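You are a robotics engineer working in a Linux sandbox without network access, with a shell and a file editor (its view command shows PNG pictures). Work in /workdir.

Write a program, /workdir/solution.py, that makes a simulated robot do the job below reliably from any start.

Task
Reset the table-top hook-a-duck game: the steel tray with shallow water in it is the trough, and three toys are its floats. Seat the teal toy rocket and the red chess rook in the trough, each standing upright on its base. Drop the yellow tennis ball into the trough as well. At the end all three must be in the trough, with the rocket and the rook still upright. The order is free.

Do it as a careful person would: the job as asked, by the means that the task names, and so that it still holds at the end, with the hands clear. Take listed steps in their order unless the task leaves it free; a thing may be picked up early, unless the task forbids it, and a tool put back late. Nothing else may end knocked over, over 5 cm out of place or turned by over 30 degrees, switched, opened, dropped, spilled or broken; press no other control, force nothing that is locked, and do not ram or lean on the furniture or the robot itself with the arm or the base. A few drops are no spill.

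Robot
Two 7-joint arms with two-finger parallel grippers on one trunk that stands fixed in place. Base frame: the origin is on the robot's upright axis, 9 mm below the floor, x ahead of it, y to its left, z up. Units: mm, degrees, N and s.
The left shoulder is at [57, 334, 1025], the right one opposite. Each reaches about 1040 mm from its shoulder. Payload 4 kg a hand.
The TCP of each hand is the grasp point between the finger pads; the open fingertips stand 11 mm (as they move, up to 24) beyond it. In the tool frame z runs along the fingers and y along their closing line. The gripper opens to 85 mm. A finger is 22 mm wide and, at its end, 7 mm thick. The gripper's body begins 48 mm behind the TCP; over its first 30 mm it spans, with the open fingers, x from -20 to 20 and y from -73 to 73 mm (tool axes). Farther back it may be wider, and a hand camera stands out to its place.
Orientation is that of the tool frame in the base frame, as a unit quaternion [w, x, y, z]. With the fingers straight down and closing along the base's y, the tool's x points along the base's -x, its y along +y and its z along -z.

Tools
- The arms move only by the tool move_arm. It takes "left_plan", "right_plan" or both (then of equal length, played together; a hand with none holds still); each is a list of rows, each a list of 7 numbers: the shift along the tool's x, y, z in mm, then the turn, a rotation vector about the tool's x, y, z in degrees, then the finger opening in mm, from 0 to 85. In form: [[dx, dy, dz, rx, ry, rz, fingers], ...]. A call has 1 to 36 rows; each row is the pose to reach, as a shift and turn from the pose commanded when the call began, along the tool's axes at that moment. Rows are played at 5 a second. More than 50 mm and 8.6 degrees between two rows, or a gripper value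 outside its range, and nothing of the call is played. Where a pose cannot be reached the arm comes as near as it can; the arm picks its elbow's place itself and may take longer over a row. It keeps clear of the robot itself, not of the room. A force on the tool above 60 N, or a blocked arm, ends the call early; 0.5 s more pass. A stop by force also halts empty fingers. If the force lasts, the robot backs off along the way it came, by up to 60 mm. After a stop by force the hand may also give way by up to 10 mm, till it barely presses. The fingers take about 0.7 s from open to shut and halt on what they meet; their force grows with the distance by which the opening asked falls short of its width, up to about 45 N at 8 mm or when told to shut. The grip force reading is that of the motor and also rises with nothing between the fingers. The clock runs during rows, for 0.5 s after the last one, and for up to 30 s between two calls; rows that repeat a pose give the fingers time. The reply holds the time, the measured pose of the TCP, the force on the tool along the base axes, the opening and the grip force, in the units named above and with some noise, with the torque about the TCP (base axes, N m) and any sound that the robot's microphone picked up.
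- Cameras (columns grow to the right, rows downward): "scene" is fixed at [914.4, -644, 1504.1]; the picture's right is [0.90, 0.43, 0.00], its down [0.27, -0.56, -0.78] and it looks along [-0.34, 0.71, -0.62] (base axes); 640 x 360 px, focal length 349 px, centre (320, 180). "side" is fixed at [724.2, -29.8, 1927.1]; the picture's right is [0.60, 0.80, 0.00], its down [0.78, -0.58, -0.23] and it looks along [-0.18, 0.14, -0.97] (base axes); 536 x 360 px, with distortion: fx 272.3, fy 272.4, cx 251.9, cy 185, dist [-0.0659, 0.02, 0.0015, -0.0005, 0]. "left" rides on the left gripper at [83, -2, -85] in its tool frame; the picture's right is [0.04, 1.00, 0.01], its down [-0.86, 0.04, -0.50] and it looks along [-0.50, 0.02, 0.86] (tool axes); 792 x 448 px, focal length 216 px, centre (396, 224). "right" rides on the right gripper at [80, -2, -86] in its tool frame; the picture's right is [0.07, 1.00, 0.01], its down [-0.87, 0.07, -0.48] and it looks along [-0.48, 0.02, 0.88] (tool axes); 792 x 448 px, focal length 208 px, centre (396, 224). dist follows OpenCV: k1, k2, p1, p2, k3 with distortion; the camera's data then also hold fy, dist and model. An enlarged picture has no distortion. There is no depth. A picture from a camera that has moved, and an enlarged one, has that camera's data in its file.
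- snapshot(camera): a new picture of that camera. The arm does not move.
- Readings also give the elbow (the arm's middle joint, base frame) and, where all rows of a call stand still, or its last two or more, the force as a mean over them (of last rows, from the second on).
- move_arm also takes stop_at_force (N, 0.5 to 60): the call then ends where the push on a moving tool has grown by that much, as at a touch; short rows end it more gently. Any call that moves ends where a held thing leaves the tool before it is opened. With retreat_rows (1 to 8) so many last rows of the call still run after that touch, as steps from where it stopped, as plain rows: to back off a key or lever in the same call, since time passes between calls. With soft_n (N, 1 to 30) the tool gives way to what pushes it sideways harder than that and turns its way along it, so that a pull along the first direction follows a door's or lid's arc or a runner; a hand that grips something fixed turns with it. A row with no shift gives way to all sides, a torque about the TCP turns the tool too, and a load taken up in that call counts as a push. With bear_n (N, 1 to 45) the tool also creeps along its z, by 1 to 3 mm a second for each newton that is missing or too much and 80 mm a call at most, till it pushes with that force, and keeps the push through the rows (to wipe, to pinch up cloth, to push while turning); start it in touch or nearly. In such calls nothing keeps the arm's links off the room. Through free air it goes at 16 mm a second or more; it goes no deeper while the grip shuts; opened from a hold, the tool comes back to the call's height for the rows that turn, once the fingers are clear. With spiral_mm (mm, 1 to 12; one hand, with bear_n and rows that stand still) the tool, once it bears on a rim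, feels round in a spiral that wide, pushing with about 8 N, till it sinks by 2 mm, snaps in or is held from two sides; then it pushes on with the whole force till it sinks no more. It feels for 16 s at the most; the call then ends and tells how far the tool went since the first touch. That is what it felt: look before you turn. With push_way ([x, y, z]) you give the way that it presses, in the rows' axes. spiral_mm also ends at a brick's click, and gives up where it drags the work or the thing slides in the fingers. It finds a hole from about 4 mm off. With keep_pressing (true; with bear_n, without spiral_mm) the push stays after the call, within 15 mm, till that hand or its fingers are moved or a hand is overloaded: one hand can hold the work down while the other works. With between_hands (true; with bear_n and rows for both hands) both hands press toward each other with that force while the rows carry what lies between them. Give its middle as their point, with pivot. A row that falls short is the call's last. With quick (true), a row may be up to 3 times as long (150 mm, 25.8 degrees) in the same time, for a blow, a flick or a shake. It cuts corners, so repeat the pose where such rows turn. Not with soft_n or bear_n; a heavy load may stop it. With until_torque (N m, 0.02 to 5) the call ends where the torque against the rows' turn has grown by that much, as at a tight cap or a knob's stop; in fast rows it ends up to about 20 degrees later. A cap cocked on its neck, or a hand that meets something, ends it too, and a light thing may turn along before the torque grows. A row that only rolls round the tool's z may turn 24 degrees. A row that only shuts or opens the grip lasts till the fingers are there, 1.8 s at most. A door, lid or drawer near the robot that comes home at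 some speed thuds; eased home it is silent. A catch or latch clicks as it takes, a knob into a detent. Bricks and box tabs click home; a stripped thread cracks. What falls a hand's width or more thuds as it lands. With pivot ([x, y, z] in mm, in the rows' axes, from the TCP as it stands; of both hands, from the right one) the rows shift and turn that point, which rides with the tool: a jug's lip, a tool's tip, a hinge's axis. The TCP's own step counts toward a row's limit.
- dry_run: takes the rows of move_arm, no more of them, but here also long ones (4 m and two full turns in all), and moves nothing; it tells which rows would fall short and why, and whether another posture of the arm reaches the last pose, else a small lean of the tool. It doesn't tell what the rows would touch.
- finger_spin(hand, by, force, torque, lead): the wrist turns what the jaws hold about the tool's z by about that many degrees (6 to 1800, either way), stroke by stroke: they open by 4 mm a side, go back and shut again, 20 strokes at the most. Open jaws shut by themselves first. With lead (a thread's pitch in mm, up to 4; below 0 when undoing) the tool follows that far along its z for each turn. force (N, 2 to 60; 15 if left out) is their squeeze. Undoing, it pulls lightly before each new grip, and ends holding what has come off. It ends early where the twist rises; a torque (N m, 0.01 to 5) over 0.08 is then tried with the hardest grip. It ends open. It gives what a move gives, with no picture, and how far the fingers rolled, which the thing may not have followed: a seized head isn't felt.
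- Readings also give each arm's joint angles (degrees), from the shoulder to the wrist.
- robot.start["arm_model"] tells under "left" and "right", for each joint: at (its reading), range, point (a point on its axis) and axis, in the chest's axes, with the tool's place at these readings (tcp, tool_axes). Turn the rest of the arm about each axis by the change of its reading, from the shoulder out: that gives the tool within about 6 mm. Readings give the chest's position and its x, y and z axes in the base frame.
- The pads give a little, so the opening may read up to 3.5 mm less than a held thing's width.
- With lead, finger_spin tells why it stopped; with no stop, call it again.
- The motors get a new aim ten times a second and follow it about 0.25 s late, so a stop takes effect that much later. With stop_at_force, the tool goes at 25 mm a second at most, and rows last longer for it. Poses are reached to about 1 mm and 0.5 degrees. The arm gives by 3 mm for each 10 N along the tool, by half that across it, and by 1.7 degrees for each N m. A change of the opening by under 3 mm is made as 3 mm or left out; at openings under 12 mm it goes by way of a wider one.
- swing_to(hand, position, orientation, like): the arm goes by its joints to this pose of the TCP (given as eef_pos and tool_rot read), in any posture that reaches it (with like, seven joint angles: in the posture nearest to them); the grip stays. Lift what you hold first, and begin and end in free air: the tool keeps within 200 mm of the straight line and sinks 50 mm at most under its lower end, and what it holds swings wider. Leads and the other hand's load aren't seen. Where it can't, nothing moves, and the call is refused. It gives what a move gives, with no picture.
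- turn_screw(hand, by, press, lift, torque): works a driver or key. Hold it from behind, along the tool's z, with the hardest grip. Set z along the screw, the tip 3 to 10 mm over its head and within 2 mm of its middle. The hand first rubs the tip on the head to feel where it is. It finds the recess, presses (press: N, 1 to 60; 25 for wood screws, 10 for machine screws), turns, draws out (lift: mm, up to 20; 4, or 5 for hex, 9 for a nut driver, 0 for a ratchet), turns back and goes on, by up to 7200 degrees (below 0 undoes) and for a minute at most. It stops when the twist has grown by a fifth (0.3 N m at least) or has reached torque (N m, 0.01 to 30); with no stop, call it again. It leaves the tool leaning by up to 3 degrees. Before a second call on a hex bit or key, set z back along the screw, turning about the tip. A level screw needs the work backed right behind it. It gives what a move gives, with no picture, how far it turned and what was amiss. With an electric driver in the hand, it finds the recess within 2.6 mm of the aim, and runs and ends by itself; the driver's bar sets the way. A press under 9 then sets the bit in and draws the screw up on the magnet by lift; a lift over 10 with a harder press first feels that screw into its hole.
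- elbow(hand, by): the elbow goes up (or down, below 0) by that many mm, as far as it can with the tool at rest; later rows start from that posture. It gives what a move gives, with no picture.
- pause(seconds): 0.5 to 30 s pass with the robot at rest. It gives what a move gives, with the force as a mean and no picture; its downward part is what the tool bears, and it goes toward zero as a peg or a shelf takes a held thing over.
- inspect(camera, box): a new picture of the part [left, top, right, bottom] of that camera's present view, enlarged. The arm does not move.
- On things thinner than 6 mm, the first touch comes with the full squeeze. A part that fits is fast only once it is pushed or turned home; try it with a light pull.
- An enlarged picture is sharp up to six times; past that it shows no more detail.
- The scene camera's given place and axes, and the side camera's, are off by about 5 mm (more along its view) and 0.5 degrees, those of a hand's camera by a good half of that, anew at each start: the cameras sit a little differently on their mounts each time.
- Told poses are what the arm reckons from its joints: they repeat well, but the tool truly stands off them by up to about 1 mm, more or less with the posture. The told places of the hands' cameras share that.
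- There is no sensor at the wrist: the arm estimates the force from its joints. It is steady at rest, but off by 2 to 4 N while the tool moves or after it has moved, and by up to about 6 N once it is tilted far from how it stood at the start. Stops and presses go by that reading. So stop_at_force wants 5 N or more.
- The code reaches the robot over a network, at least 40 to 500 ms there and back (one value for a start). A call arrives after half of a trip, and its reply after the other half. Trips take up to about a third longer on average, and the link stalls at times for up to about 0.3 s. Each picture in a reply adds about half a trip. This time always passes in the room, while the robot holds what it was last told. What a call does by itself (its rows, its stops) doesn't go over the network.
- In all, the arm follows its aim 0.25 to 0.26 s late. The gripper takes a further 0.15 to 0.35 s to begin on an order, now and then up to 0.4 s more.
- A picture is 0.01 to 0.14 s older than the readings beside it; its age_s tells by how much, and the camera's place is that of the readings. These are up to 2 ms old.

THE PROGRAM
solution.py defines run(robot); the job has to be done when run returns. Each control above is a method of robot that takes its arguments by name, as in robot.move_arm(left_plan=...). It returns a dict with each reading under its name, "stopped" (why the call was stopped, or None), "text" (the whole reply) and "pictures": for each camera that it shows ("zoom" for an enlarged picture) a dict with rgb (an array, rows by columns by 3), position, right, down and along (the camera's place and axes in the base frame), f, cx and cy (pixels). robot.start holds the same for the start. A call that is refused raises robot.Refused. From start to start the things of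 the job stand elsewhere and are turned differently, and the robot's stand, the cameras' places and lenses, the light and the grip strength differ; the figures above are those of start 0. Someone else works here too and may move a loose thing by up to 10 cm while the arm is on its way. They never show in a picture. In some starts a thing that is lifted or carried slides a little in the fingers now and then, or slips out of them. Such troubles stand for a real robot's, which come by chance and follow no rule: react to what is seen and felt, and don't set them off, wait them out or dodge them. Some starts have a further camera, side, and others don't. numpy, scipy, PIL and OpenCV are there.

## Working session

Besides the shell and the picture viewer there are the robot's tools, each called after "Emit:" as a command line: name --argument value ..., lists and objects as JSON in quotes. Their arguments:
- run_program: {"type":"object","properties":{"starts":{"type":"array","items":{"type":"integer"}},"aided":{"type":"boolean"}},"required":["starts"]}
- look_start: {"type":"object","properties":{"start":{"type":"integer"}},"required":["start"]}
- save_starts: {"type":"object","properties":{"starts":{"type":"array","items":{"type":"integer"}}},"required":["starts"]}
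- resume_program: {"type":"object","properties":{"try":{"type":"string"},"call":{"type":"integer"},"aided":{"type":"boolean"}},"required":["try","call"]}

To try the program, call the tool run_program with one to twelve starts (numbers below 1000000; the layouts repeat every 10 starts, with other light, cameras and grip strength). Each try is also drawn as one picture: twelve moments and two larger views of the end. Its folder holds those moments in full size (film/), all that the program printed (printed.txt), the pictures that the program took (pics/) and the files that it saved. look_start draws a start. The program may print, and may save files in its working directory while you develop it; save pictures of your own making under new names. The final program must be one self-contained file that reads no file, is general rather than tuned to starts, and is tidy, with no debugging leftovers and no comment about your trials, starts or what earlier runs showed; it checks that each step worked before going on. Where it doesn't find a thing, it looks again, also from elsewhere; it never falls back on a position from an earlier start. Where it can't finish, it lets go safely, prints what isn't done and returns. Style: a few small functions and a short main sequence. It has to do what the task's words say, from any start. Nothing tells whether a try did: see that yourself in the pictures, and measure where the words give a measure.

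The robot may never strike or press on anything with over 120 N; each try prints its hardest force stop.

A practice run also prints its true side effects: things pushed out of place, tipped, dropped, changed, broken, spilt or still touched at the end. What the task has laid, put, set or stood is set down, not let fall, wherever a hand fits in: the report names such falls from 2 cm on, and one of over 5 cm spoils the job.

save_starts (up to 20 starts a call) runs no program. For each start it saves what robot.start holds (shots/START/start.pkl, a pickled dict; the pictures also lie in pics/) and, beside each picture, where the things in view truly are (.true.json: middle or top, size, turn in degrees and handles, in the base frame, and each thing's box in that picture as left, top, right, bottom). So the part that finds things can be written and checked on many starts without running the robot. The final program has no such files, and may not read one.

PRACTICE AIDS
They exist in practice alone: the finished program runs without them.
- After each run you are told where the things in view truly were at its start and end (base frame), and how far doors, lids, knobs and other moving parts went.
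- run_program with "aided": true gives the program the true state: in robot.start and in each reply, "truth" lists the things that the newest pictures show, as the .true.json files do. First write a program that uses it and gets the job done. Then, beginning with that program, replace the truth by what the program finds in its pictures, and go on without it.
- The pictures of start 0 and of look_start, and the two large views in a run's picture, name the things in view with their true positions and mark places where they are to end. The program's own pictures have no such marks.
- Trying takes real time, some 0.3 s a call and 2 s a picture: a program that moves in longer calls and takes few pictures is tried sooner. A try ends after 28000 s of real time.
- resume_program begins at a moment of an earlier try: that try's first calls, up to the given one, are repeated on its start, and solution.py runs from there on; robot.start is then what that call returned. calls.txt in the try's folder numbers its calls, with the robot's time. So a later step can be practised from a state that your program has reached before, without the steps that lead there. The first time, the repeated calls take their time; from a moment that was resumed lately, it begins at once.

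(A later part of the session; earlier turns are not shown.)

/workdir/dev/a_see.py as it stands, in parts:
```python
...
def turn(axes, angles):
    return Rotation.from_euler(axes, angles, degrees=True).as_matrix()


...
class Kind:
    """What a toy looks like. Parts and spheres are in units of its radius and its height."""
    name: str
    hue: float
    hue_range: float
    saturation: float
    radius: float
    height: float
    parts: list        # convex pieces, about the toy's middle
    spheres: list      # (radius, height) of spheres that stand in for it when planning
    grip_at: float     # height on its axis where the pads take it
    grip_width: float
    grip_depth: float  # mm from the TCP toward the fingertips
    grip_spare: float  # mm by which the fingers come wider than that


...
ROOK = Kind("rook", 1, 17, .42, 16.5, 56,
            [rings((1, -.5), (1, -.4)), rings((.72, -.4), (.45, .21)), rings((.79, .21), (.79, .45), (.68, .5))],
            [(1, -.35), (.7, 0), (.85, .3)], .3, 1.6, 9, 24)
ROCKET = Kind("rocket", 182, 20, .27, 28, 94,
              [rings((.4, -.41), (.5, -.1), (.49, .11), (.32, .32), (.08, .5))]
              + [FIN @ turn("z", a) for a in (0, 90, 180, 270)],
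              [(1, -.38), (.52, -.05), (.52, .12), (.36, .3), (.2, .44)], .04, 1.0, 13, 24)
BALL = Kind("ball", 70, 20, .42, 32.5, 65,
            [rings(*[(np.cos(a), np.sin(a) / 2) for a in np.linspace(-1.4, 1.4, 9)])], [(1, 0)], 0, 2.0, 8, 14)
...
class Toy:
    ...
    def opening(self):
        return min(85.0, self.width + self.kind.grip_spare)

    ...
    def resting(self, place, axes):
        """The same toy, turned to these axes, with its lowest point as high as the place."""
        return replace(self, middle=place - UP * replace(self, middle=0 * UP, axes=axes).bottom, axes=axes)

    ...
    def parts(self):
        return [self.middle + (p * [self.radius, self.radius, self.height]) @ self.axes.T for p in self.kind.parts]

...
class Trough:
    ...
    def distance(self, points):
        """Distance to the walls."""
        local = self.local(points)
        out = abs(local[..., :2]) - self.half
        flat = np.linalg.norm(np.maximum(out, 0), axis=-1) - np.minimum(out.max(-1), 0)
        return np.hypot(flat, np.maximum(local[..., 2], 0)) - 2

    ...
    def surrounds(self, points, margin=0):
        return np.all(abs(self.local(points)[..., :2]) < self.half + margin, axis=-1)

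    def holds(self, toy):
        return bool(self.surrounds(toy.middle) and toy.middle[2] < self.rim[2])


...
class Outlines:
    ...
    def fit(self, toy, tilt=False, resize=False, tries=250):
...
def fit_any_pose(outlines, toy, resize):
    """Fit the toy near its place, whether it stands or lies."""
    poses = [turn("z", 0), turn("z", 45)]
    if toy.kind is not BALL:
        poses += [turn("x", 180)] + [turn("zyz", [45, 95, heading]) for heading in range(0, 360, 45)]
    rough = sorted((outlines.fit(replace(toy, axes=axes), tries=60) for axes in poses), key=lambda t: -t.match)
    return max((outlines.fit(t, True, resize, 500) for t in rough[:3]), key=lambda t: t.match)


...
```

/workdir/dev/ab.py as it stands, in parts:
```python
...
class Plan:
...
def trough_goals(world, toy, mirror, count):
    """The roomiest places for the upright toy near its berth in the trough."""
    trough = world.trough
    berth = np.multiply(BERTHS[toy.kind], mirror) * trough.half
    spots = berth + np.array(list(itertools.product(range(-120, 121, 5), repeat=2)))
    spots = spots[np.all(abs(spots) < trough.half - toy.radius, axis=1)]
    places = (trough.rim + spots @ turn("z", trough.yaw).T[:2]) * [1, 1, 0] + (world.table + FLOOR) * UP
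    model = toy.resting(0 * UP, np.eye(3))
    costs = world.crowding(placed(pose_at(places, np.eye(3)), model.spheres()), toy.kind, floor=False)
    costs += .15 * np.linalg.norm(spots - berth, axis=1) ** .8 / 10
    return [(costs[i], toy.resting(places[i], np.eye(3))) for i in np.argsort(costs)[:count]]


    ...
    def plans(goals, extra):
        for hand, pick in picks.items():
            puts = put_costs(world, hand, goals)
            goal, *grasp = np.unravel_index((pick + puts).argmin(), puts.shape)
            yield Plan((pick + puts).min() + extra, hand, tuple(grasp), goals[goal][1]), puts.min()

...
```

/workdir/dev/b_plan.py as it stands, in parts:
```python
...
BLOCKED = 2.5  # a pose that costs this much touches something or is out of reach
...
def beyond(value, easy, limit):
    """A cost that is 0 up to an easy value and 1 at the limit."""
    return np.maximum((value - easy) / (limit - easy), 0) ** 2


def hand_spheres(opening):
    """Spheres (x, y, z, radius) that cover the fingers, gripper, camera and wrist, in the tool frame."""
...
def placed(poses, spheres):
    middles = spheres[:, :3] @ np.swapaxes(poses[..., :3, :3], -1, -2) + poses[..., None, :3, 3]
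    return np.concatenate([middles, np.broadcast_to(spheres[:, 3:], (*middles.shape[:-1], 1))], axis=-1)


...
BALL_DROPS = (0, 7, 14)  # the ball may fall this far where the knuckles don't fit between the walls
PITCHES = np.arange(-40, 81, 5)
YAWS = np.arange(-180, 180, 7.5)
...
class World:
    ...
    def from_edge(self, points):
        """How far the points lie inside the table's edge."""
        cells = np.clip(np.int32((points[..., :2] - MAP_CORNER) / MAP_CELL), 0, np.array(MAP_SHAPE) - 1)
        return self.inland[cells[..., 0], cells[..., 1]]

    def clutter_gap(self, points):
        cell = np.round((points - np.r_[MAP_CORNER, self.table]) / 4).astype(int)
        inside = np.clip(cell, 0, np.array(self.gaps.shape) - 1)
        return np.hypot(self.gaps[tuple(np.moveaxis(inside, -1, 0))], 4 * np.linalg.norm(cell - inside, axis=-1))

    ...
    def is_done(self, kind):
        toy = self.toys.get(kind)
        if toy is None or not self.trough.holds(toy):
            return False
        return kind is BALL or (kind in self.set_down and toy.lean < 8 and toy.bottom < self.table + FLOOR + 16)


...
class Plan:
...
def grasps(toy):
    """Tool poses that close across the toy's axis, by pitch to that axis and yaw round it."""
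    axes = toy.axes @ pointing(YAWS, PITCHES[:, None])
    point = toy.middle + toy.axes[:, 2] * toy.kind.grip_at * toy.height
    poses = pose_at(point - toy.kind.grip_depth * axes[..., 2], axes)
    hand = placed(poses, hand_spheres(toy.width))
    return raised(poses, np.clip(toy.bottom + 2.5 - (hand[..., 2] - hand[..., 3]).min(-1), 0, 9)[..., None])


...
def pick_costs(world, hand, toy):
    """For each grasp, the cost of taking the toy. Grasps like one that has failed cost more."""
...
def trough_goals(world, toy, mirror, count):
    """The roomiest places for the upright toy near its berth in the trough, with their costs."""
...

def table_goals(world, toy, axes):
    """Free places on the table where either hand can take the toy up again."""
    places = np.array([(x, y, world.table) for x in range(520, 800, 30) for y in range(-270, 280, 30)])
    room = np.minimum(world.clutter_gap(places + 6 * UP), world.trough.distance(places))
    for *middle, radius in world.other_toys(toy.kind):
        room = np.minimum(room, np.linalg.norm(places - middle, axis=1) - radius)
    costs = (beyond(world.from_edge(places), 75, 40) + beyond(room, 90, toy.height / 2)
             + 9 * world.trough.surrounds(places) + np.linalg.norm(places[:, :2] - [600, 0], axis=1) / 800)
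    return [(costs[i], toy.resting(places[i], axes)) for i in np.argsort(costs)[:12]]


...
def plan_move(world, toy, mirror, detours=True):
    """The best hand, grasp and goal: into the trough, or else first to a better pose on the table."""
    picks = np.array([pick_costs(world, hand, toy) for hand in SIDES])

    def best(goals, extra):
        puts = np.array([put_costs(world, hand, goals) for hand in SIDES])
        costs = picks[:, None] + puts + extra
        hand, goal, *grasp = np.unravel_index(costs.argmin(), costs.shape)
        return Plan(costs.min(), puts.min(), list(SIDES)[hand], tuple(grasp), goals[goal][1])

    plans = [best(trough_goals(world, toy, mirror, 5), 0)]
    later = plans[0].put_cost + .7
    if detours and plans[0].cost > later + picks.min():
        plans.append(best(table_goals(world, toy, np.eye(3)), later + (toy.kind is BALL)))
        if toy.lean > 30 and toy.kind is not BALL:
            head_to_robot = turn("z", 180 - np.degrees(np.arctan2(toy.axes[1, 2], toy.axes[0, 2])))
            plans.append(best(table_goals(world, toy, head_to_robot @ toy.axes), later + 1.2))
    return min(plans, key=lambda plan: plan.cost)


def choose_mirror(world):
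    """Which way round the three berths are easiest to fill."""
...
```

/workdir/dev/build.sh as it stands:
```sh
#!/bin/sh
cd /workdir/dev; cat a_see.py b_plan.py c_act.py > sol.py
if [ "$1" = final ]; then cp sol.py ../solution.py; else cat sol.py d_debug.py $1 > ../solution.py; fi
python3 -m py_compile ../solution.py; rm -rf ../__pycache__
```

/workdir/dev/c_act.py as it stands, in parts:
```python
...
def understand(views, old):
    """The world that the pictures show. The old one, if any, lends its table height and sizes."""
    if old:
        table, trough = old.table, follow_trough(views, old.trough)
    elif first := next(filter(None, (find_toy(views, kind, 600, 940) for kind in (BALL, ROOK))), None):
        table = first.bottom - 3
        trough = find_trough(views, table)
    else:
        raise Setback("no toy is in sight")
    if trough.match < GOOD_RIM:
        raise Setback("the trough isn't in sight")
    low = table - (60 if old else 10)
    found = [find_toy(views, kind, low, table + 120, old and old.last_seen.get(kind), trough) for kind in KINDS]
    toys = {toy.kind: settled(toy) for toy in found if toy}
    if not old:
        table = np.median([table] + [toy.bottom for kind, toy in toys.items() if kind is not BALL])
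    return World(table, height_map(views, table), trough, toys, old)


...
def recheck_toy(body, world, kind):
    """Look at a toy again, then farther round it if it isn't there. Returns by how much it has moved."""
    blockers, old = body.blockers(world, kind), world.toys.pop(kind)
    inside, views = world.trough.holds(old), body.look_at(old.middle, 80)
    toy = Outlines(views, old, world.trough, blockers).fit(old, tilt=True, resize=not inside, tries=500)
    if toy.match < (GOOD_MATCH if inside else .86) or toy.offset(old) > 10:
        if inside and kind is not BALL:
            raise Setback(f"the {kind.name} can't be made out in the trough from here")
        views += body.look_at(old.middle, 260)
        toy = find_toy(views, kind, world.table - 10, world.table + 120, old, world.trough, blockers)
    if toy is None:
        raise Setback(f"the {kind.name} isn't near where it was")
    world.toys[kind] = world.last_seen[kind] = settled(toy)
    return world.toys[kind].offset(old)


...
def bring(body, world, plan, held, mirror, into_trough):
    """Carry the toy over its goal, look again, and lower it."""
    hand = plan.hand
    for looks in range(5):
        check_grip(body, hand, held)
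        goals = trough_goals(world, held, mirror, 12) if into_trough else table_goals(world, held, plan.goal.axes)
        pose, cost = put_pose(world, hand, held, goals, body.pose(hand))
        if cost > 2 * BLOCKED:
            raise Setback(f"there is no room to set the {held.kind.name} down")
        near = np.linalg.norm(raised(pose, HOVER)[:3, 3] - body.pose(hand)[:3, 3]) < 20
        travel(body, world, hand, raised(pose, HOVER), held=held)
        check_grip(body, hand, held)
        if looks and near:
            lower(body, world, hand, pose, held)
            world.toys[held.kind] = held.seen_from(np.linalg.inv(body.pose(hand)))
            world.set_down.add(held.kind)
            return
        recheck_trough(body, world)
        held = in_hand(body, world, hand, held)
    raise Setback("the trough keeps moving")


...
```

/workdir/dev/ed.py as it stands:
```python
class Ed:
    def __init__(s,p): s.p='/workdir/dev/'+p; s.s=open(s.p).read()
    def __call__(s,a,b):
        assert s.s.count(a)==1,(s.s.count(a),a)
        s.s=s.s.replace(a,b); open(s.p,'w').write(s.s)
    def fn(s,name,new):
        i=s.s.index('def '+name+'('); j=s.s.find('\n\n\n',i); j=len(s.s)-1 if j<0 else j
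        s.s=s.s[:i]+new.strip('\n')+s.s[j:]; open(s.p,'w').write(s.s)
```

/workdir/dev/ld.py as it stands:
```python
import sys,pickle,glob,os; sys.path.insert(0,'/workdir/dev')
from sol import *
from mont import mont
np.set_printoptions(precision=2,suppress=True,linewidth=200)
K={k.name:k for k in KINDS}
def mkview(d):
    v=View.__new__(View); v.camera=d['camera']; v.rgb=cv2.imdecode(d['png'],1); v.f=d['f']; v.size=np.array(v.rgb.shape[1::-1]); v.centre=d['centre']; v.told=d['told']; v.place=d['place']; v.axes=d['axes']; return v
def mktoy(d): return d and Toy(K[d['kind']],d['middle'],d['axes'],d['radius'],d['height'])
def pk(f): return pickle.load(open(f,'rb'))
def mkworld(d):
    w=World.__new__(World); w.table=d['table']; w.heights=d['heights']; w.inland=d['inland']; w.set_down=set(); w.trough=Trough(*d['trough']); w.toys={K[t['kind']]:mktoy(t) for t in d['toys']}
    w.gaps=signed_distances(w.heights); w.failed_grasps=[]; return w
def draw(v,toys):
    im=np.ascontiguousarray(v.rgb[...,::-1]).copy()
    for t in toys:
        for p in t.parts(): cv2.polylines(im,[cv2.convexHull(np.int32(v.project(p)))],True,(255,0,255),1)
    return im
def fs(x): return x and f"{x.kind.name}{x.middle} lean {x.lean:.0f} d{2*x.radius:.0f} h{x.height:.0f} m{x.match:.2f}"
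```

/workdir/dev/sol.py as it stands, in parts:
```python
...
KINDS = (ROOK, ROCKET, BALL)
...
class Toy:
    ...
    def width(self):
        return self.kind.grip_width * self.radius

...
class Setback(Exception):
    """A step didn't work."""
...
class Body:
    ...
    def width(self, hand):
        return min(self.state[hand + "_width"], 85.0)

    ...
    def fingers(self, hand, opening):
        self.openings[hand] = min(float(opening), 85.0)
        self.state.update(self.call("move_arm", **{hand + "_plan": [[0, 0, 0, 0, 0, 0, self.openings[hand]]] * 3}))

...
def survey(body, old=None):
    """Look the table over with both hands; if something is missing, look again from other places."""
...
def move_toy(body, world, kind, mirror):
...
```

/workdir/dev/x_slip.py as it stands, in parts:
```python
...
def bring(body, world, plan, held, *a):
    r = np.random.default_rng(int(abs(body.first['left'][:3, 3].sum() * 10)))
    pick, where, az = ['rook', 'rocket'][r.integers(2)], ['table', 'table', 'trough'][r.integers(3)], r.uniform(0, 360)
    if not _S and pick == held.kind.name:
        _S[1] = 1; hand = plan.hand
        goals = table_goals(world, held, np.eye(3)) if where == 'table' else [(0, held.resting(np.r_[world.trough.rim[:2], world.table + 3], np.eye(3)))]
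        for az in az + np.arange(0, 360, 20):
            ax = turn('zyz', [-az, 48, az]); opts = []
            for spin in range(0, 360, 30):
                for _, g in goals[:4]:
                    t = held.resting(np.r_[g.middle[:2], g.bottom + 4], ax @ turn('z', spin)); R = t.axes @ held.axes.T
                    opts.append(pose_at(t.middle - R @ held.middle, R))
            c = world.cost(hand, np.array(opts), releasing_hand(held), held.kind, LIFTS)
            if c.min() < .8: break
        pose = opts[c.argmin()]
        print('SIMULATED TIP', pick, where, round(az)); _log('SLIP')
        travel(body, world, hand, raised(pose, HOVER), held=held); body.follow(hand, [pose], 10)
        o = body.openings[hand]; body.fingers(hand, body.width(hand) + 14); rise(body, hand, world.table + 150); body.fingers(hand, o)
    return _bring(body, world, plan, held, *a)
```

```bash
cd /workdir/dev && python3 - <<'E'
from ed import Ed
e=Ed('a_see.py')
e("""    height: float
    match: float = 0.0

    @property
    def lean""","""    height: float
    match: float = 0.0
    cramped: bool = False  # lying in the trough: to be taken by the middle, with the fingers barely open

    @property
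    def lean""")
e("""min(85.0, self.width + self.kind.grip_spare)""","""min(85.0, self.width + (11 if self.cramped else self.kind.grip_spare))""")
e("""    rough = sorted((outlines.fit(replace(toy, axes=axes), tries=60) for axes in poses), key=lambda t: -t.match)
    return max((outlines.fit(t, True, resize, 500) for t in rough[:3]), key=lambda t: t.match)""",
"""    rough = sorted((outlines.fit(replace(toy, axes=axes), tries=60) for axes in poses), key=lambda t: -t.match)
    return max((outlines.fit(t, True, resize, 500) for t in rough[:3]), key=lambda t: t.match - .06 * (t.lean > 135))""")
e=Ed('b_plan.py')
e("PITCHES = np.arange(-40, 81, 5)","PITCHES = np.r_[-110:-50:10, -50:60:5, 60:111:10]")
e("""toy.kind.grip_at * toy.height
""","""(0 if toy.cramped else toy.kind.grip_at * toy.height)
""")
e("""def table_goals(world, toy, axes):""","""def table_goals(world, toy, axes, count):""")
e("""for i in np.argsort(costs)[:12]]""","""for i in np.argsort(costs)[:count]]""")
e("""table_goals(world, toy, np.eye(3)), later""","""table_goals(world, toy, np.eye(3), 12), later""")
e("""            head_to_robot = turn("z", 180 - np.degrees(np.arctan2(toy.axes[1, 2], toy.axes[0, 2])))
            plans.append(best(table_goals(world, toy, head_to_robot @ toy.axes), later + 1.2))""",
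"""            for roll in (45, 135, 225, 315):
                head_to_robot = turn("zyz", [roll, 97, 180])
                plans.append(best(table_goals(world, toy, head_to_robot, 4), later + 1.2))""")
e=Ed('c_act.py')
e.fn('settled','''
def settled(toy, trough):
    """A toy that seems to lean a little on a level surface stands upright."""
    if toy.lean > 12 and toy.kind is not BALL:
        return replace(toy, cramped=trough.holds(toy))
    return replace(toy, axes=turn("z", np.degrees(np.arctan2(toy.axes[1, 0], toy.axes[0, 0]))), cramped=False)
''')
e("toy.kind: settled(toy) for","toy.kind: settled(toy, trough) for")
e("= settled(toy)\n","= settled(toy, world.trough)\n")
e("""        goals = trough_goals(world, held, mirror, 12) if into_trough else table_goals(world, held, plan.goal.axes)""",
"""        goals = trough_goals(world, held, mirror, 12) if into_trough else table_goals(world, held, plan.goal.axes, 12)""")
E
sed -i 's/table_goals(world, held, np.eye(3))/table_goals(world, held, np.eye(3), 12)/' x_slip.py
./build.sh
cat > t_ly3.py <<'E'
from ld import *
import time
rng=np.random.default_rng(int(sys.argv[1]))
for run in sys.argv[2:]:
    w=mkworld(pk(f'../runs/{run}/world_44.pkl')); m=pk(f'../runs/{run}/plan_44.pkl')[1]
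    for k in (ROOK,ROCKET):
        t0=w.toys[k]; n=0
        while n<6:
            p=np.r_[rng.uniform(520,850),rng.uniform(-300,350),w.table] if n<4 else np.r_[w.trough.rim[:2]+rng.uniform(-60,60,2),w.table+3]
            t=t0.resting(p,turn('zyz',[45,94 if k is ROOK else 100,rng.uniform(0,360)]))
            P=np.concatenate(t.parts())
            if w.from_edge(p)<15 or w.trough.distance(P).min()<2 or w.clutter_gap(P+[0,0,4]).min()<3 or (n>=4 and not w.trough.surrounds(P,-2).all()): continue
            n+=1; ww=copy.copy(w); ww.toys=dict(w.toys); out=f'{run[-2:]} {k.name} {p[:2].round()} head {np.degrees(np.arctan2(t.axes[1,2],t.axes[0,2])):.0f} in={w.trough.holds(t)}:'
            for step in range(5):
                t=ww.toys[k]=settled(t,w.trough); pl=plan_move(ww,t,m)
                out+=f' [{pl.hand[0]} {pl.cost:.1f} p{PITCHES[pl.grasp[0]]} pick {pick_costs(ww,pl.hand,t)[pl.grasp]:.1f} -> {"trough" if w.trough.holds(pl.goal) else "lie" if pl.goal.lean>9 else "stand"}]'
                if pl.cost>5 or w.trough.holds(pl.goal): break
                t=pl.goal
            print(out,flush=True)
E
(python3 t_ly3.py 0 012_start83 012_start84 > /tmp/a.txt &  python3 t_ly3.py 1 012_start89 012_start80 > /tmp/b.txt; wait); cat /tmp/a.txt /tmp/b.txt
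```

```text
83 rook [ 730. -125.] head 15 in=False: [r 6.3 p100 pick 1.7 -> lie]
83 rook [525. 229.] head -31 in=False: [l inf p-110 pick inf -> trough]
83 rook [720. 174.] head -164 in=False: [r 1.5 p-60 pick 0.1 -> stand] [l 0.4 p-20 pick 0.0 -> trough]
83 rook [619. -25.] head 10 in=False: [l 2.9 p90 pick 0.2 -> stand] [l 0.4 p-20 pick 0.0 -> trough]
83 rook [629. 268.] head -1 in=True: [l 5.6 p80 pick 1.8 -> stand]
83 rook [638. 269.] head 49 in=True: [l 5.1 p60 pick 2.0 -> stand]
83 rocket [758.  41.] head 112 in=False: [l 0.2 p-40 pick 0.1 -> trough]
83 rocket [638.  71.] head 116 in=False: [l 0.9 p-60 pick 0.1 -> trough]
83 rocket [ 712. -106.] head -118 in=False: [l 3.3 p-100 pick 0.6 -> lie] [l 0.7 p-50 pick 0.5 -> trough]
83 rocket [586. 312.] head 131 in=True: [l inf p-110 pick inf -> trough]
83 rocket [615. 285.] head -77 in=True: [l 1.9 p70 pick 0.5 -> stand] [l 0.0 p0 pick 0.0 -> trough]
83 rocket [620. 275.] head -25 in=True: [l 2.3 p90 pick 0.4 -> stand] [l 0.0 p0 pick 0.0 -> trough]
84 rook [770.  33.] head -26 in=False: [r 4.0 p-110 pick 0.7 -> lie] [l 1.3 p50 pick 0.1 -> stand] [l 0.3 p20 pick 0.0 -> trough]
84 rook [634. -20.] head -12 in=False: [l 2.2 p90 pick 0.3 -> stand] [l 0.3 p20 pick 0.0 -> trough]
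84 rook [ 706. -132.] head 87 in=False: [l 0.7 p-25 pick 0.4 -> trough]
84 rook [787.  64.] head 104 in=False: [l 1.2 p-40 pick 0.0 -> stand] [l 0.3 p20 pick 0.0 -> trough]
84 rook [613. 215.] head -134 in=True: [l 2.5 p80 pick 0.6 -> stand] [l 0.3 p20 pick 0.0 -> trough]
84 rook [635. 219.] head 52 in=True: [l 3.7 p-100 pick 0.5 -> lie] [l 1.4 p55 pick 0.1 -> stand] [l 0.3 p20 pick 0.0 -> trough]
84 rocket [ 735. -122.] head -107 in=False: [l 3.2 p90 pick 1.6 -> stand] [l 0.0 p10 pick 0.0 -> trough]
84 rocket [681. 335.] head -81 in=False: [l 1.9 p90 pick 0.2 -> stand] [l 0.0 p10 pick 0.0 -> trough]
84 rocket [ 622. -125.] head -49 in=False: [r 3.0 p-100 pick 0.2 -> lie] [l 0.5 p50 pick 0.1 -> trough]
84 rocket [811.  32.] head 124 in=False: [l 0.8 p55 pick 0.2 -> trough]
84 rocket [644. 203.] head 60 in=True: [l 2.3 p90 pick 0.6 -> stand] [l 0.0 p10 pick 0.0 -> trough]
84 rocket [627. 128.] head -7 in=True: [l 2.0 p80 pick 0.6 -> stand] [l 0.0 p10 pick 0.0 -> trough]
89 rook [689. 318.] head 52 in=False: [l 2.4 p80 pick 0.2 -> stand] [l 0.6 p15 pick 0.0 -> trough]
89 rook [629. 212.] head 109 in=False: [l inf p-110 pick inf -> trough]
89 rook [ 670. -213.] head 145 in=False: [r 1.3 p55 pick 0.1 -> trough]
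89 rook [ 587. -129.] head -90 in=False: [r 1.2 p50 pick 0.1 -> trough]
89 rook [608.  66.] head -7 in=True: [l 3.4 p80 pick 0.7 -> stand] [l 0.6 p15 pick 0.0 -> trough]
89 rook [668.  81.] head -30 in=True: [r 4.2 p-100 pick 0.3 -> lie] [l 1.7 p-40 pick 0.4 -> trough]
89 rocket [ 716. -131.] head -58 in=False: [r 1.7 p70 pick 0.2 -> stand] [r 0.0 p10 pick 0.0 -> trough]
89 rocket [569. 233.] head -114 in=False: [l 0.7 p55 pick 0.2 -> trough]
89 rocket [ 780. -175.] head -71 in=False: [r 1.9 p70 pick 0.4 -> stand] [r 0.0 p10 pick 0.0 -> trough]
89 rocket [ 583. -247.] head -52 in=False: [r 1.1 p-50 pick 0.8 -> trough]
89 rocket [615.  73.] head 71 in=True: [l 1.9 p80 pick 0.2 -> stand] [r 0.0 p10 pick 0.0 -> trough]
89 rocket [625.  87.] head 164 in=True: [l 2.4 p80 pick 0.8 -> stand] [r 0.0 p10 pick 0.0 -> trough]
80 rook [ 556. -168.] head 102 in=False: [l 1.0 p50 pick 0.1 -> trough]
80 rook [624. -97.] head -152 in=False: [l 0.7 p-25 pick 0.1 -> trough]
80 rook [841. 204.] head -75 in=False: [l inf p-110 pick inf -> trough]
80 rook [748.  25.] head 28 in=True: [r 6.5 p110 pick 0.9 -> lie]
80 rook [739.  14.] head 54 in=True: [l 4.0 p-100 pick 0.5 -> lie] [r 1.5 p-40 pick 0.0 -> trough]
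80 rook [669.  -2.] head 83 in=True: [l inf p-110 pick inf -> trough]
80 rocket [726. 151.] head -172 in=False: [r 0.3 p55 pick 0.1 -> trough]
80 rocket [586. 342.] head -87 in=False: [r 0.3 p55 pick 0.1 -> trough]
80 rocket [683. 332.] head 103 in=False: [l 0.2 p-25 pick 0.1 -> trough]
80 rocket [640. 195.] head 10 in=False: [l 2.8 p90 pick 0.6 -> stand] [l 0.0 p20 pick 0.0 -> trough]
80 rocket [700.  -4.] head 172 in=True: [r 4.1 p80 pick 2.6 -> stand] [l 0.0 p20 pick 0.0 -> trough]
80 rocket [715. -30.] head -17 in=True: [l inf p-110 pick inf -> trough]
```

```bash
cd /workdir/dev && python3 - <<'E'
from ed import Ed
e=Ed('b_plan.py')
e("""    hand = placed(poses, hand_spheres(toy.width))
""","""    if toy.lean < 30:
        return poses
    hand = placed(poses, hand_spheres(toy.width))
""")
e('''"""Tool poses that close across the toy's axis, by pitch to that axis and yaw round it."""''',
  '''"""Tool poses that close across the toy's axis, by pitch to it and yaw round it; clear of what it lies on."""''')
e("beyond(height - radii, 2.5, -.5)","beyond(height - radii, .3 * radii + 1.2, .15 * radii - 1.2)")
e("""            ahead.toys, cost = {**ahead.toys, kind: plan.goal}, cost + min(plan.cost, BLOCKED + plan.put_cost, 3 * BLOCKED)
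""","""            ahead.toys = {**ahead.toys, kind: plan.goal}
            cost += min(plan.cost, BLOCKED + plan.put_cost, 3 * BLOCKED)
""")
e=Ed('c_act.py')
e('''    """A step didn't work."""
''','''    """A step didn't work."""


class NoWay(Setback):
    """As things stand, a toy can't be moved safely."""
''')
e("""    def holds(self, hand):
        return self.width(hand) > self.openings[hand] + 2.5

""","")
e("""        if plan.cost > 2 * BLOCKED:
            raise Setback(f"there is no safe""","""        if np.isinf(plan.cost) or plan.put_cost > 2 * BLOCKED:
            raise NoWay(f"there is no safe""")
e.fn('check_grip','''
def still_holds(body, hand):
    """Whether something is between the fingers. If it doesn't seem so, they shut to make sure."""
    if body.width(hand) < body.openings[hand] + 2.5:
        body.fingers(hand, 0)
    return body.width(hand) >= body.openings[hand] + 2.5


def check_grip(body, hand, held):
    if not still_holds(body, hand):
        raise Setback(f"the {held.kind.name} slipped out")
''')
e("            if not body.holds(hand):","            if not still_holds(body, hand):")
e.fn('reset_game','''
def reset_game(body, world):
    """Move toys till all three are seen in the trough, or nothing more can be done. Lost ones come first."""
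    mirror, order, tries = choose_mirror(world), list(KINDS), dict.fromkeys(KINDS, 12)
    while waiting := [kind for kind in order if not world.is_done(kind) and tries[kind] > 0]:
        kind = min(waiting, key=lambda k: k in world.toys)
        tries[kind] -= 1
        try:
            if kind in world.toys:
                move_toy(body, world, kind, mirror)
            else:
                world = survey(body, world)
                tries[kind] -= 0 if kind in world.toys else 5
        except NoWay as no_way:
            print(f"Putting off the {kind.name}:", no_way)
            order.sort(key=lambda k: (k is BALL, k is kind))
            tries[kind] -= 3
            if tries[kind] > 0:
                del world.toys[kind]
        except Setback as setback:
            print(f"Moving the {kind.name}:", setback)
    return world
''')
E
./build.sh x_slip.py; python3 -m pyflakes sol.py 2>&1 | head
sed -i 's/if pl.cost>5 or/if pl.cost>50 or/' t_ly3.py
(python3 t_ly3.py 0 012_start83 012_start84 > /tmp/a.txt &  python3 t_ly3.py 1 012_start89 012_start80 > /tmp/b.txt; wait); cat /tmp/a.txt /tmp/b.txt | cut -c1-200 | grep rook
```

```text
python3.13: No module named pyflakes
83 rook [ 730. -125.] head 15 in=False: [r 6.3 p100 pick 1.7 -> lie] [l 1.5 p55 pick 0.1 -> stand] [l 0.4 p-20 pick 0.0 -> trough]
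83 rook [525. 229.] head -31 in=False: [l inf p-110 pick inf -> trough]
83 rook [720. 174.] head -164 in=False: [l 1.5 p-50 pick 0.2 -> stand] [l 0.4 p-20 pick 0.0 -> trough]
83 rook [619. -25.] head 10 in=False: [l 2.9 p80 pick 0.8 -> stand] [l 0.4 p-20 pick 0.0 -> trough]
83 rook [629. 268.] head -1 in=True: [l 6.7 p100 pick 1.2 -> lie] [l 1.5 p55 pick 0.1 -> stand] [l 0.4 p-20 pick 0.0 -> trough]
83 rook [638. 269.] head 49 in=True: [l 5.1 p60 pick 2.0 -> stand] [l 0.4 p-20 pick 0.0 -> trough]
84 rook [770.  33.] head -26 in=False: [r 4.0 p-110 pick 0.7 -> lie] [l 1.3 p-50 pick 0.1 -> stand] [l 0.3 p20 pick 0.0 -> trough]
84 rook [634. -20.] head -12 in=False: [r 2.5 p80 pick 0.4 -> stand] [l 0.3 p20 pick 0.0 -> trough]
84 rook [ 706. -132.] head 87 in=False: [l 0.7 p-25 pick 0.4 -> trough]
84 rook [787.  64.] head 104 in=False: [l 1.2 p-40 pick 0.0 -> stand] [l 0.3 p20 pick 0.0 -> trough]
84 rook [613. 215.] head -134 in=True: [l 3.3 p-90 pick 0.3 -> lie] [l 1.4 p55 pick 0.1 -> stand] [l 0.3 p20 pick 0.0 -> trough]
84 rook [635. 219.] head 52 in=True: [l 3.7 p-100 pick 0.5 -> lie] [l 1.4 p55 pick 0.1 -> stand] [l 0.3 p20 pick 0.0 -> trough]
89 rook [689. 318.] head 52 in=False: [l 2.5 p70 pick 0.5 -> stand] [l 0.6 p15 pick 0.0 -> trough]
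89 rook [629. 212.] head 109 in=False: [l inf p-110 pick inf -> trough]
89 rook [ 670. -213.] head 145 in=False: [r 1.3 p55 pick 0.1 -> trough]
89 rook [ 587. -129.] head -90 in=False: [r 1.2 p50 pick 0.1 -> trough]
89 rook [608.  66.] head -7 in=True: [l 4.5 p80 pick 0.7 -> lie] [l 1.6 p-35 pick 0.5 -> trough]
89 rook [668.  81.] head -30 in=True: [r 4.2 p-100 pick 0.3 -> lie] [l 1.7 p-40 pick 0.4 -> trough]
80 rook [ 556. -168.] head 102 in=False: [l 1.0 p50 pick 0.1 -> trough]
80 rook [624. -97.] head -152 in=False: [l 0.7 p-25 pick 0.1 -> trough]
80 rook [841. 204.] head -75 in=False: [l inf p-110 pick inf -> trough]
80 rook [748.  25.] head 28 in=True: [r 6.5 p110 pick 0.9 -> lie] [l 1.2 p55 pick 0.1 -> trough]
80 rook [739.  14.] head 54 in=True: [l 4.0 p-100 pick 0.5 -> lie] [r 1.5 p-40 pick 0.0 -> trough]
80 rook [669.  -2.] head 83 in=True: [l inf p-110 pick inf -> trough]
```

Emit:
run_program --starts '[80,81,83,84,88,89]' --aided true

```text
start 80: the program ran to its end; ended at 389 s after 233 calls; force stops 0; side effects: none; picture: runs/013_start80/film.png
truly, at the start (base frame, mm): toy rocket middle [857.0, 151.0, 789.0], turned 121.0 degrees; wash tank top [707.0, 9.0, 745.0], turned -97.0 degrees; chess rook middle [656.0, -111.0, 770.0], turned -53.0 degrees; tennis ball middle [897.0, -168.0, 779.0], turned 71.0 degrees; steel wash tank middle [707.0, 9.0, 777.0], turned -7.0 degrees; biscuit box middle [671.0, -316.0, 818.0], turned 71.0 degrees; spray primer can middle [773.0, 276.0, 827.0], turned -142.0 degrees; packing list middle [682.0, -297.0, 742.0], its own corners [[546.0, -185.0, 742.0], [532.0, -389.0, 743.0], [819.0, -409.0, 743.0], [833.0, -205.0, 742.0]], 100% lying open
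truly, at the end (base frame, mm): toy rocket middle [737.0, -16.0, 794.0], turned 33.0 degrees; wash tank top [706.0, 10.0, 745.0], turned -97.0 degrees; chess rook middle [752.0, 38.0, 775.0], turned 75.0 degrees; tennis ball middle [675.0, 17.0, 779.0], turned 72.0 degrees; steel wash tank middle [706.0, 10.0, 777.0], turned -7.0 degrees
truly, parts that move: filament printer power switch turns from -7 (shut) to 7 (open) degrees: -7 at the start, -7 to -7 on the way, -7 at the end; filament printer print key slides from 0 (shut) to 2 (open) mm: -0 at the start, -0 to -0 on the way, -0 at the end; photo printer power key slides from 0 (shut) to 2 (open) mm: -0 at the start, -0 to -0 on the way, -0 at the end; photo printer print key slides from 0 (shut) to 2 (open) mm: -0 at the start, -0 to -0 on the way, -0 at the end; photo printer output flap turns from 0 (shut) to 90 (open) degrees: 0 at the start, 0 to 0 on the way, 0 at the end; filament printer head slides from 0 (shut) to 146 (open) mm: 0 at the start, 0 to 0 on the way, 0 at the end
SIMULATED TIP rook table 254
Putting the rook down: the rook slipped out
Done: all three toys are in the trough.

start 81: the program ran to its end; ended at 935 s after 389 calls; force stops 0; side effects: order rook tipped; picture: runs/013_start81/film.png
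truly, at the start (base frame, mm): toy rocket middle [639.0, 258.0, 709.0], turned -87.0 degrees; wash tank top [683.0, 53.0, 669.0], turned 17.0 degrees; chess rook middle [571.0, -70.0, 692.0], turned -100.0 degrees; tennis ball middle [873.0, -159.0, 702.0], turned -144.0 degrees; steel wash tank middle [683.0, 53.0, 698.0], turned 107.0 degrees; packing list middle [658.0, -272.0, 667.0], its own corners [[526.0, -162.0, 667.0], [510.0, -360.0, 667.0], [790.0, -382.0, 667.0], [806.0, -184.0, 667.0]], 100% lying open; washing-up liquid middle [810.0, 280.0, 768.0], turned 169.0 degrees
truly, at the end (base frame, mm): toy rocket middle [673.0, 12.0, 712.0], turned -73.0 degrees; wash tank top [683.0, 53.0, 669.0], turned 17.0 degrees; chess rook middle [628.0, -151.0, 680.0], turned -47.0 degrees; tennis ball middle [676.0, 69.0, 702.0], turned -91.0 degrees; steel wash tank middle [683.0, 53.0, 698.0], turned 107.0 degrees
truly, parts that move: filament printer print key slides from 0 (shut) to 2 (open) mm: -0 at the start, -0 to -0 on the way, -0 at the end; filament printer power switch turns from -7 (shut) to 7 (open) degrees: -7 at the start, -7 to -7 on the way, -7 at the end; photo printer power key slides from 0 (shut) to 2 (open) mm: -0 at the start, -0 to -0 on the way, -0 at the end; photo printer print key slides from 0 (shut) to 2 (open) mm: -0 at the start, -0 to -0 on the way, -0 at the end; photo printer output flap turns from 0 (shut) to 90 (open) degrees: 0 at the start, 0 to 0 on the way, 0 at the end; filament printer gantry slides from -113 (shut) to 18 (open) mm: -0.5 at the start, -0.5 to -0.5 on the way, -0.5 at the end
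SIMULATED TIP rook table 410
Putting the rook down: the rook slipped out
Moving the ball: the rocket can't be made out in the trough from here
Not done: rook

start 83: the program ran to its end; ended at 454 s after 261 calls; force stops 0; side effects: none; picture: runs/013_start83/film.png
truly, at the start (base frame, mm): toy rocket middle [532.0, 96.0, 783.0], turned 120.0 degrees; wash tank top [615.0, 282.0, 739.0], turned 116.0 degrees; chess rook middle [676.0, -36.0, 764.0], turned -45.0 degrees; tennis ball middle [859.0, -90.0, 770.0], turned -9.0 degrees; steel wash tank middle [615.0, 282.0, 771.0], turned -154.0 degrees; craft vinyl roll middle [585.0, -198.0, 890.0], turned 92.0 degrees; sweet bag middle [531.0, 521.0, 700.0], turned -85.0 degrees; craft vinyl roll middle [701.0, -210.0, 890.0], turned 170.0 degrees; garden leaflet middle [758.0, 490.0, 686.0], its own corners [[667.0, 419.0, 686.0], [801.0, 382.0, 687.0], [850.0, 561.0, 686.0], [715.0, 598.0, 686.0]], 100% lying open; packing list middle [642.0, -239.0, 736.0], its own corners [[504.0, -141.0, 736.0], [503.0, -336.0, 736.0], [779.0, -337.0, 736.0], [780.0, -142.0, 736.0]], 100% lying open
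truly, at the end (base frame, mm): toy rocket middle [595.0, 239.0, 787.0], turned -115.0 degrees; wash tank top [615.0, 282.0, 739.0], turned 116.0 degrees; chess rook middle [583.0, 288.0, 768.0], turned -39.0 degrees; tennis ball middle [637.0, 288.0, 771.0], turned 47.0 degrees; steel wash tank middle [615.0, 282.0, 771.0], turned -154.0 degrees
truly, parts that move: filament printer power switch turns from -7 (shut) to 7 (open) degrees: -7 at the start, -7 to -7 on the way, -7 at the end; filament printer print key slides from 0 (shut) to 2 (open) mm: -0 at the start, -0 to -0 on the way, -0 at the end; photo printer power key slides from 0 (shut) to 2 (open) mm: -0 at the start, -0 to -0 on the way, -0 at the end; photo printer print key slides from 0 (shut) to 2 (open) mm: -0 at the start, -0 to -0 on the way, -0 at the end; photo printer output flap turns from 0 (shut) to 90 (open) degrees: 0 at the start, 0 to 0 on the way, 0 at the end
SIMULATED TIP rocket table 129
Putting the rocket down: the rocket slipped out
Done: all three toys are in the trough.

start 84: the program ran to its end; ended at 848 s after 459 calls; force stops 0; side effects: none; picture: runs/013_start84/film.png
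truly, at the start (base frame, mm): toy rocket middle [769.0, 274.0, 791.0], turned -82.0 degrees; wash tank top [626.0, 178.0, 746.0], turned -10.0 degrees; chess rook middle [702.0, -64.0, 771.0], turned -179.0 degrees; tennis ball middle [917.0, -153.0, 782.0], turned -89.0 degrees; steel wash tank middle [626.0, 178.0, 778.0], turned 80.0 degrees; biscuit box middle [730.0, -289.0, 819.0], turned -108.0 degrees; sweet bag middle [610.0, 537.0, 707.0], turned -53.0 degrees
truly, at the end (base frame, mm): toy rocket middle [581.0, 143.0, 795.0], turned -80.0 degrees; wash tank top [614.0, 175.0, 746.0], turned -9.0 degrees; chess rook middle [636.0, 133.0, 776.0], turned -112.0 degrees; tennis ball middle [626.0, 203.0, 782.0], turned -30.0 degrees; steel wash tank middle [614.0, 175.0, 778.0], turned 81.0 degrees
truly, parts that move: filament printer power switch turns from -7 (shut) to 7 (open) degrees: -7 at the start, -7 to -7 on the way, -7 at the end; filament printer print key slides from 0 (shut) to 2 (open) mm: -0 at the start, -0 to -0 on the way, -0 at the end; photo printer power key slides from 0 (shut) to 2 (open) mm: -0 at the start, -0 to -0 on the way, -0 at the end; photo printer print key slides from 0 (shut) to 2 (open) mm: -0 at the start, -0 to -0 on the way, -0 at the end; photo printer output flap turns from 0 (shut) to 90 (open) degrees: 0 at the start, 0 to 0 on the way, 0 at the end
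Moving the rook: the rook isn't between the fingers
SIMULATED TIP rook trough 121
Putting the rook down: the rook slipped out
Putting the rook down: there is no room to set the rook down
Putting the rook down: there is no room to set the rook down
Putting the rook down: there is no room to set the rook down
Putting the rook down: there is no room to set the rook down
Moving the rook: the hand didn't get down round the rook
Putting the rook down: there is no room to set the rook down
Putting the rook down: there is no room to set the rook down
Putting the rook down: there is no room to set the rook down
Putting the rook down: there is no room to set the rook down
Done: all three toys are in the trough.

start 88: the program ran to its end; ended at 474 s after 290 calls; force stops 0; side effects: none; picture: runs/013_start88/film.png
truly, at the start (base frame, mm): toy rocket middle [599.0, 319.0, 783.0], turned -88.0 degrees; wash tank top [642.0, 74.0, 739.0], turned 74.0 degrees; chess rook middle [645.0, -44.0, 764.0], turned 30.0 degrees; tennis ball middle [867.0, -100.0, 772.0], turned -70.0 degrees; steel wash tank middle [642.0, 74.0, 771.0], turned 164.0 degrees; craft vinyl roll middle [728.0, -269.0, 891.0], turned -129.0 degrees; sweet bag middle [531.0, 537.0, 701.0], turned -80.0 degrees; packing list middle [666.0, -236.0, 737.0], its own corners [[523.0, -142.0, 737.0], [530.0, -340.0, 737.0], [809.0, -331.0, 740.0], [803.0, -133.0, 736.0]], 100% lying open; garden leaflet middle [758.0, 507.0, 687.0], its own corners [[667.0, 432.0, 686.0], [805.0, 399.0, 687.0], [848.0, 583.0, 686.0], [710.0, 615.0, 686.0]], 100% lying open
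truly, at the end (base frame, mm): toy rocket middle [679.0, 85.0, 787.0], turned -87.0 degrees; wash tank top [642.0, 74.0, 739.0], turned 74.0 degrees; chess rook middle [658.0, 41.0, 768.0], turned 144.0 degrees; tennis ball middle [618.0, 81.0, 772.0], turned -65.0 degrees; steel wash tank middle [642.0, 74.0, 771.0], turned 164.0 degrees
truly, parts that move: filament printer power switch turns from -7 (shut) to 7 (open) degrees: -7 at the start, -7 to -7 on the way, -7 at the end; filament printer print key slides from 0 (shut) to 2 (open) mm: -0 at the start, -0 to -0 on the way, -0 at the end; photo printer power key slides from 0 (shut) to 2 (open) mm: -0 at the start, -0 to -0 on the way, -0 at the end; photo printer print key slides from 0 (shut) to 2 (open) mm: -0 at the start, -0 to -0 on the way, -0 at the end; photo printer output flap turns from 0 (shut) to 90 (open) degrees: 0 at the start, 0 to 0 on the way, 0 at the end
SIMULATED TIP rook table 82
Putting the rook down: the rook slipped out
Moving the rocket: the rocket isn't between the fingers
Done: all three toys are in the trough.

start 89: the program ran to its end; ended at 504 s after 313 calls; force stops 0; side effects: none; picture: runs/013_start89/film.png
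truly, at the start (base frame, mm): toy rocket middle [616.0, 215.0, 699.0], turned -5.0 degrees; wash tank top [635.0, 70.0, 660.0], turned -86.0 degrees; chess rook middle [665.0, -34.0, 682.0], turned 82.0 degrees; tennis ball middle [912.0, -64.0, 692.0], turned -56.0 degrees; steel wash tank middle [635.0, 70.0, 689.0], turned 4.0 degrees; packing list middle [707.0, -206.0, 658.0], its own corners [[569.0, -110.0, 658.0], [570.0, -304.0, 658.0], [845.0, -303.0, 658.0], [844.0, -109.0, 657.0]], 100% lying open; sweet bag middle [579.0, 557.0, 626.0], turned -75.0 degrees
truly, at the end (base frame, mm): toy rocket middle [669.0, 45.0, 703.0], turned -5.0 degrees; wash tank top [636.0, 68.0, 660.0], turned -86.0 degrees; chess rook middle [667.0, 103.0, 686.0], turned -95.0 degrees; tennis ball middle [613.0, 68.0, 692.0], turned -120.0 degrees; steel wash tank middle [636.0, 68.0, 689.0], turned 4.0 degrees
truly, parts that move: filament printer power switch turns from -7 (shut) to 7 (open) degrees: -7 at the start, -7 to -7 on the way, -7 at the end; filament printer print key slides from 0 (shut) to 2 (open) mm: -0 at the start, -0 to -0 on the way, -0 at the end; photo printer power key slides from 0 (shut) to 2 (open) mm: -0 at the start, -0 to -0 on the way, -0 at the end; photo printer print key slides from 0 (shut) to 2 (open) mm: -0 at the start, -0 to -0 on the way, -0 at the end; filament printer gantry slides from -112 (shut) to 18 (open) mm: -0.4 at the start, -0.4 to -0.4 on the way, -0.4 at the end
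SIMULATED TIP rocket trough 187
Putting the rocket down: the rocket slipped out
Moving the rocket: the rook can't be made out in the trough from here
Moving the rocket: the rocket isn't between the fingers
Moving the rocket: the rocket isn't between the fingers
Moving the rocket: the rocket isn't between the fingers
Done: all three toys are in the trough.
```

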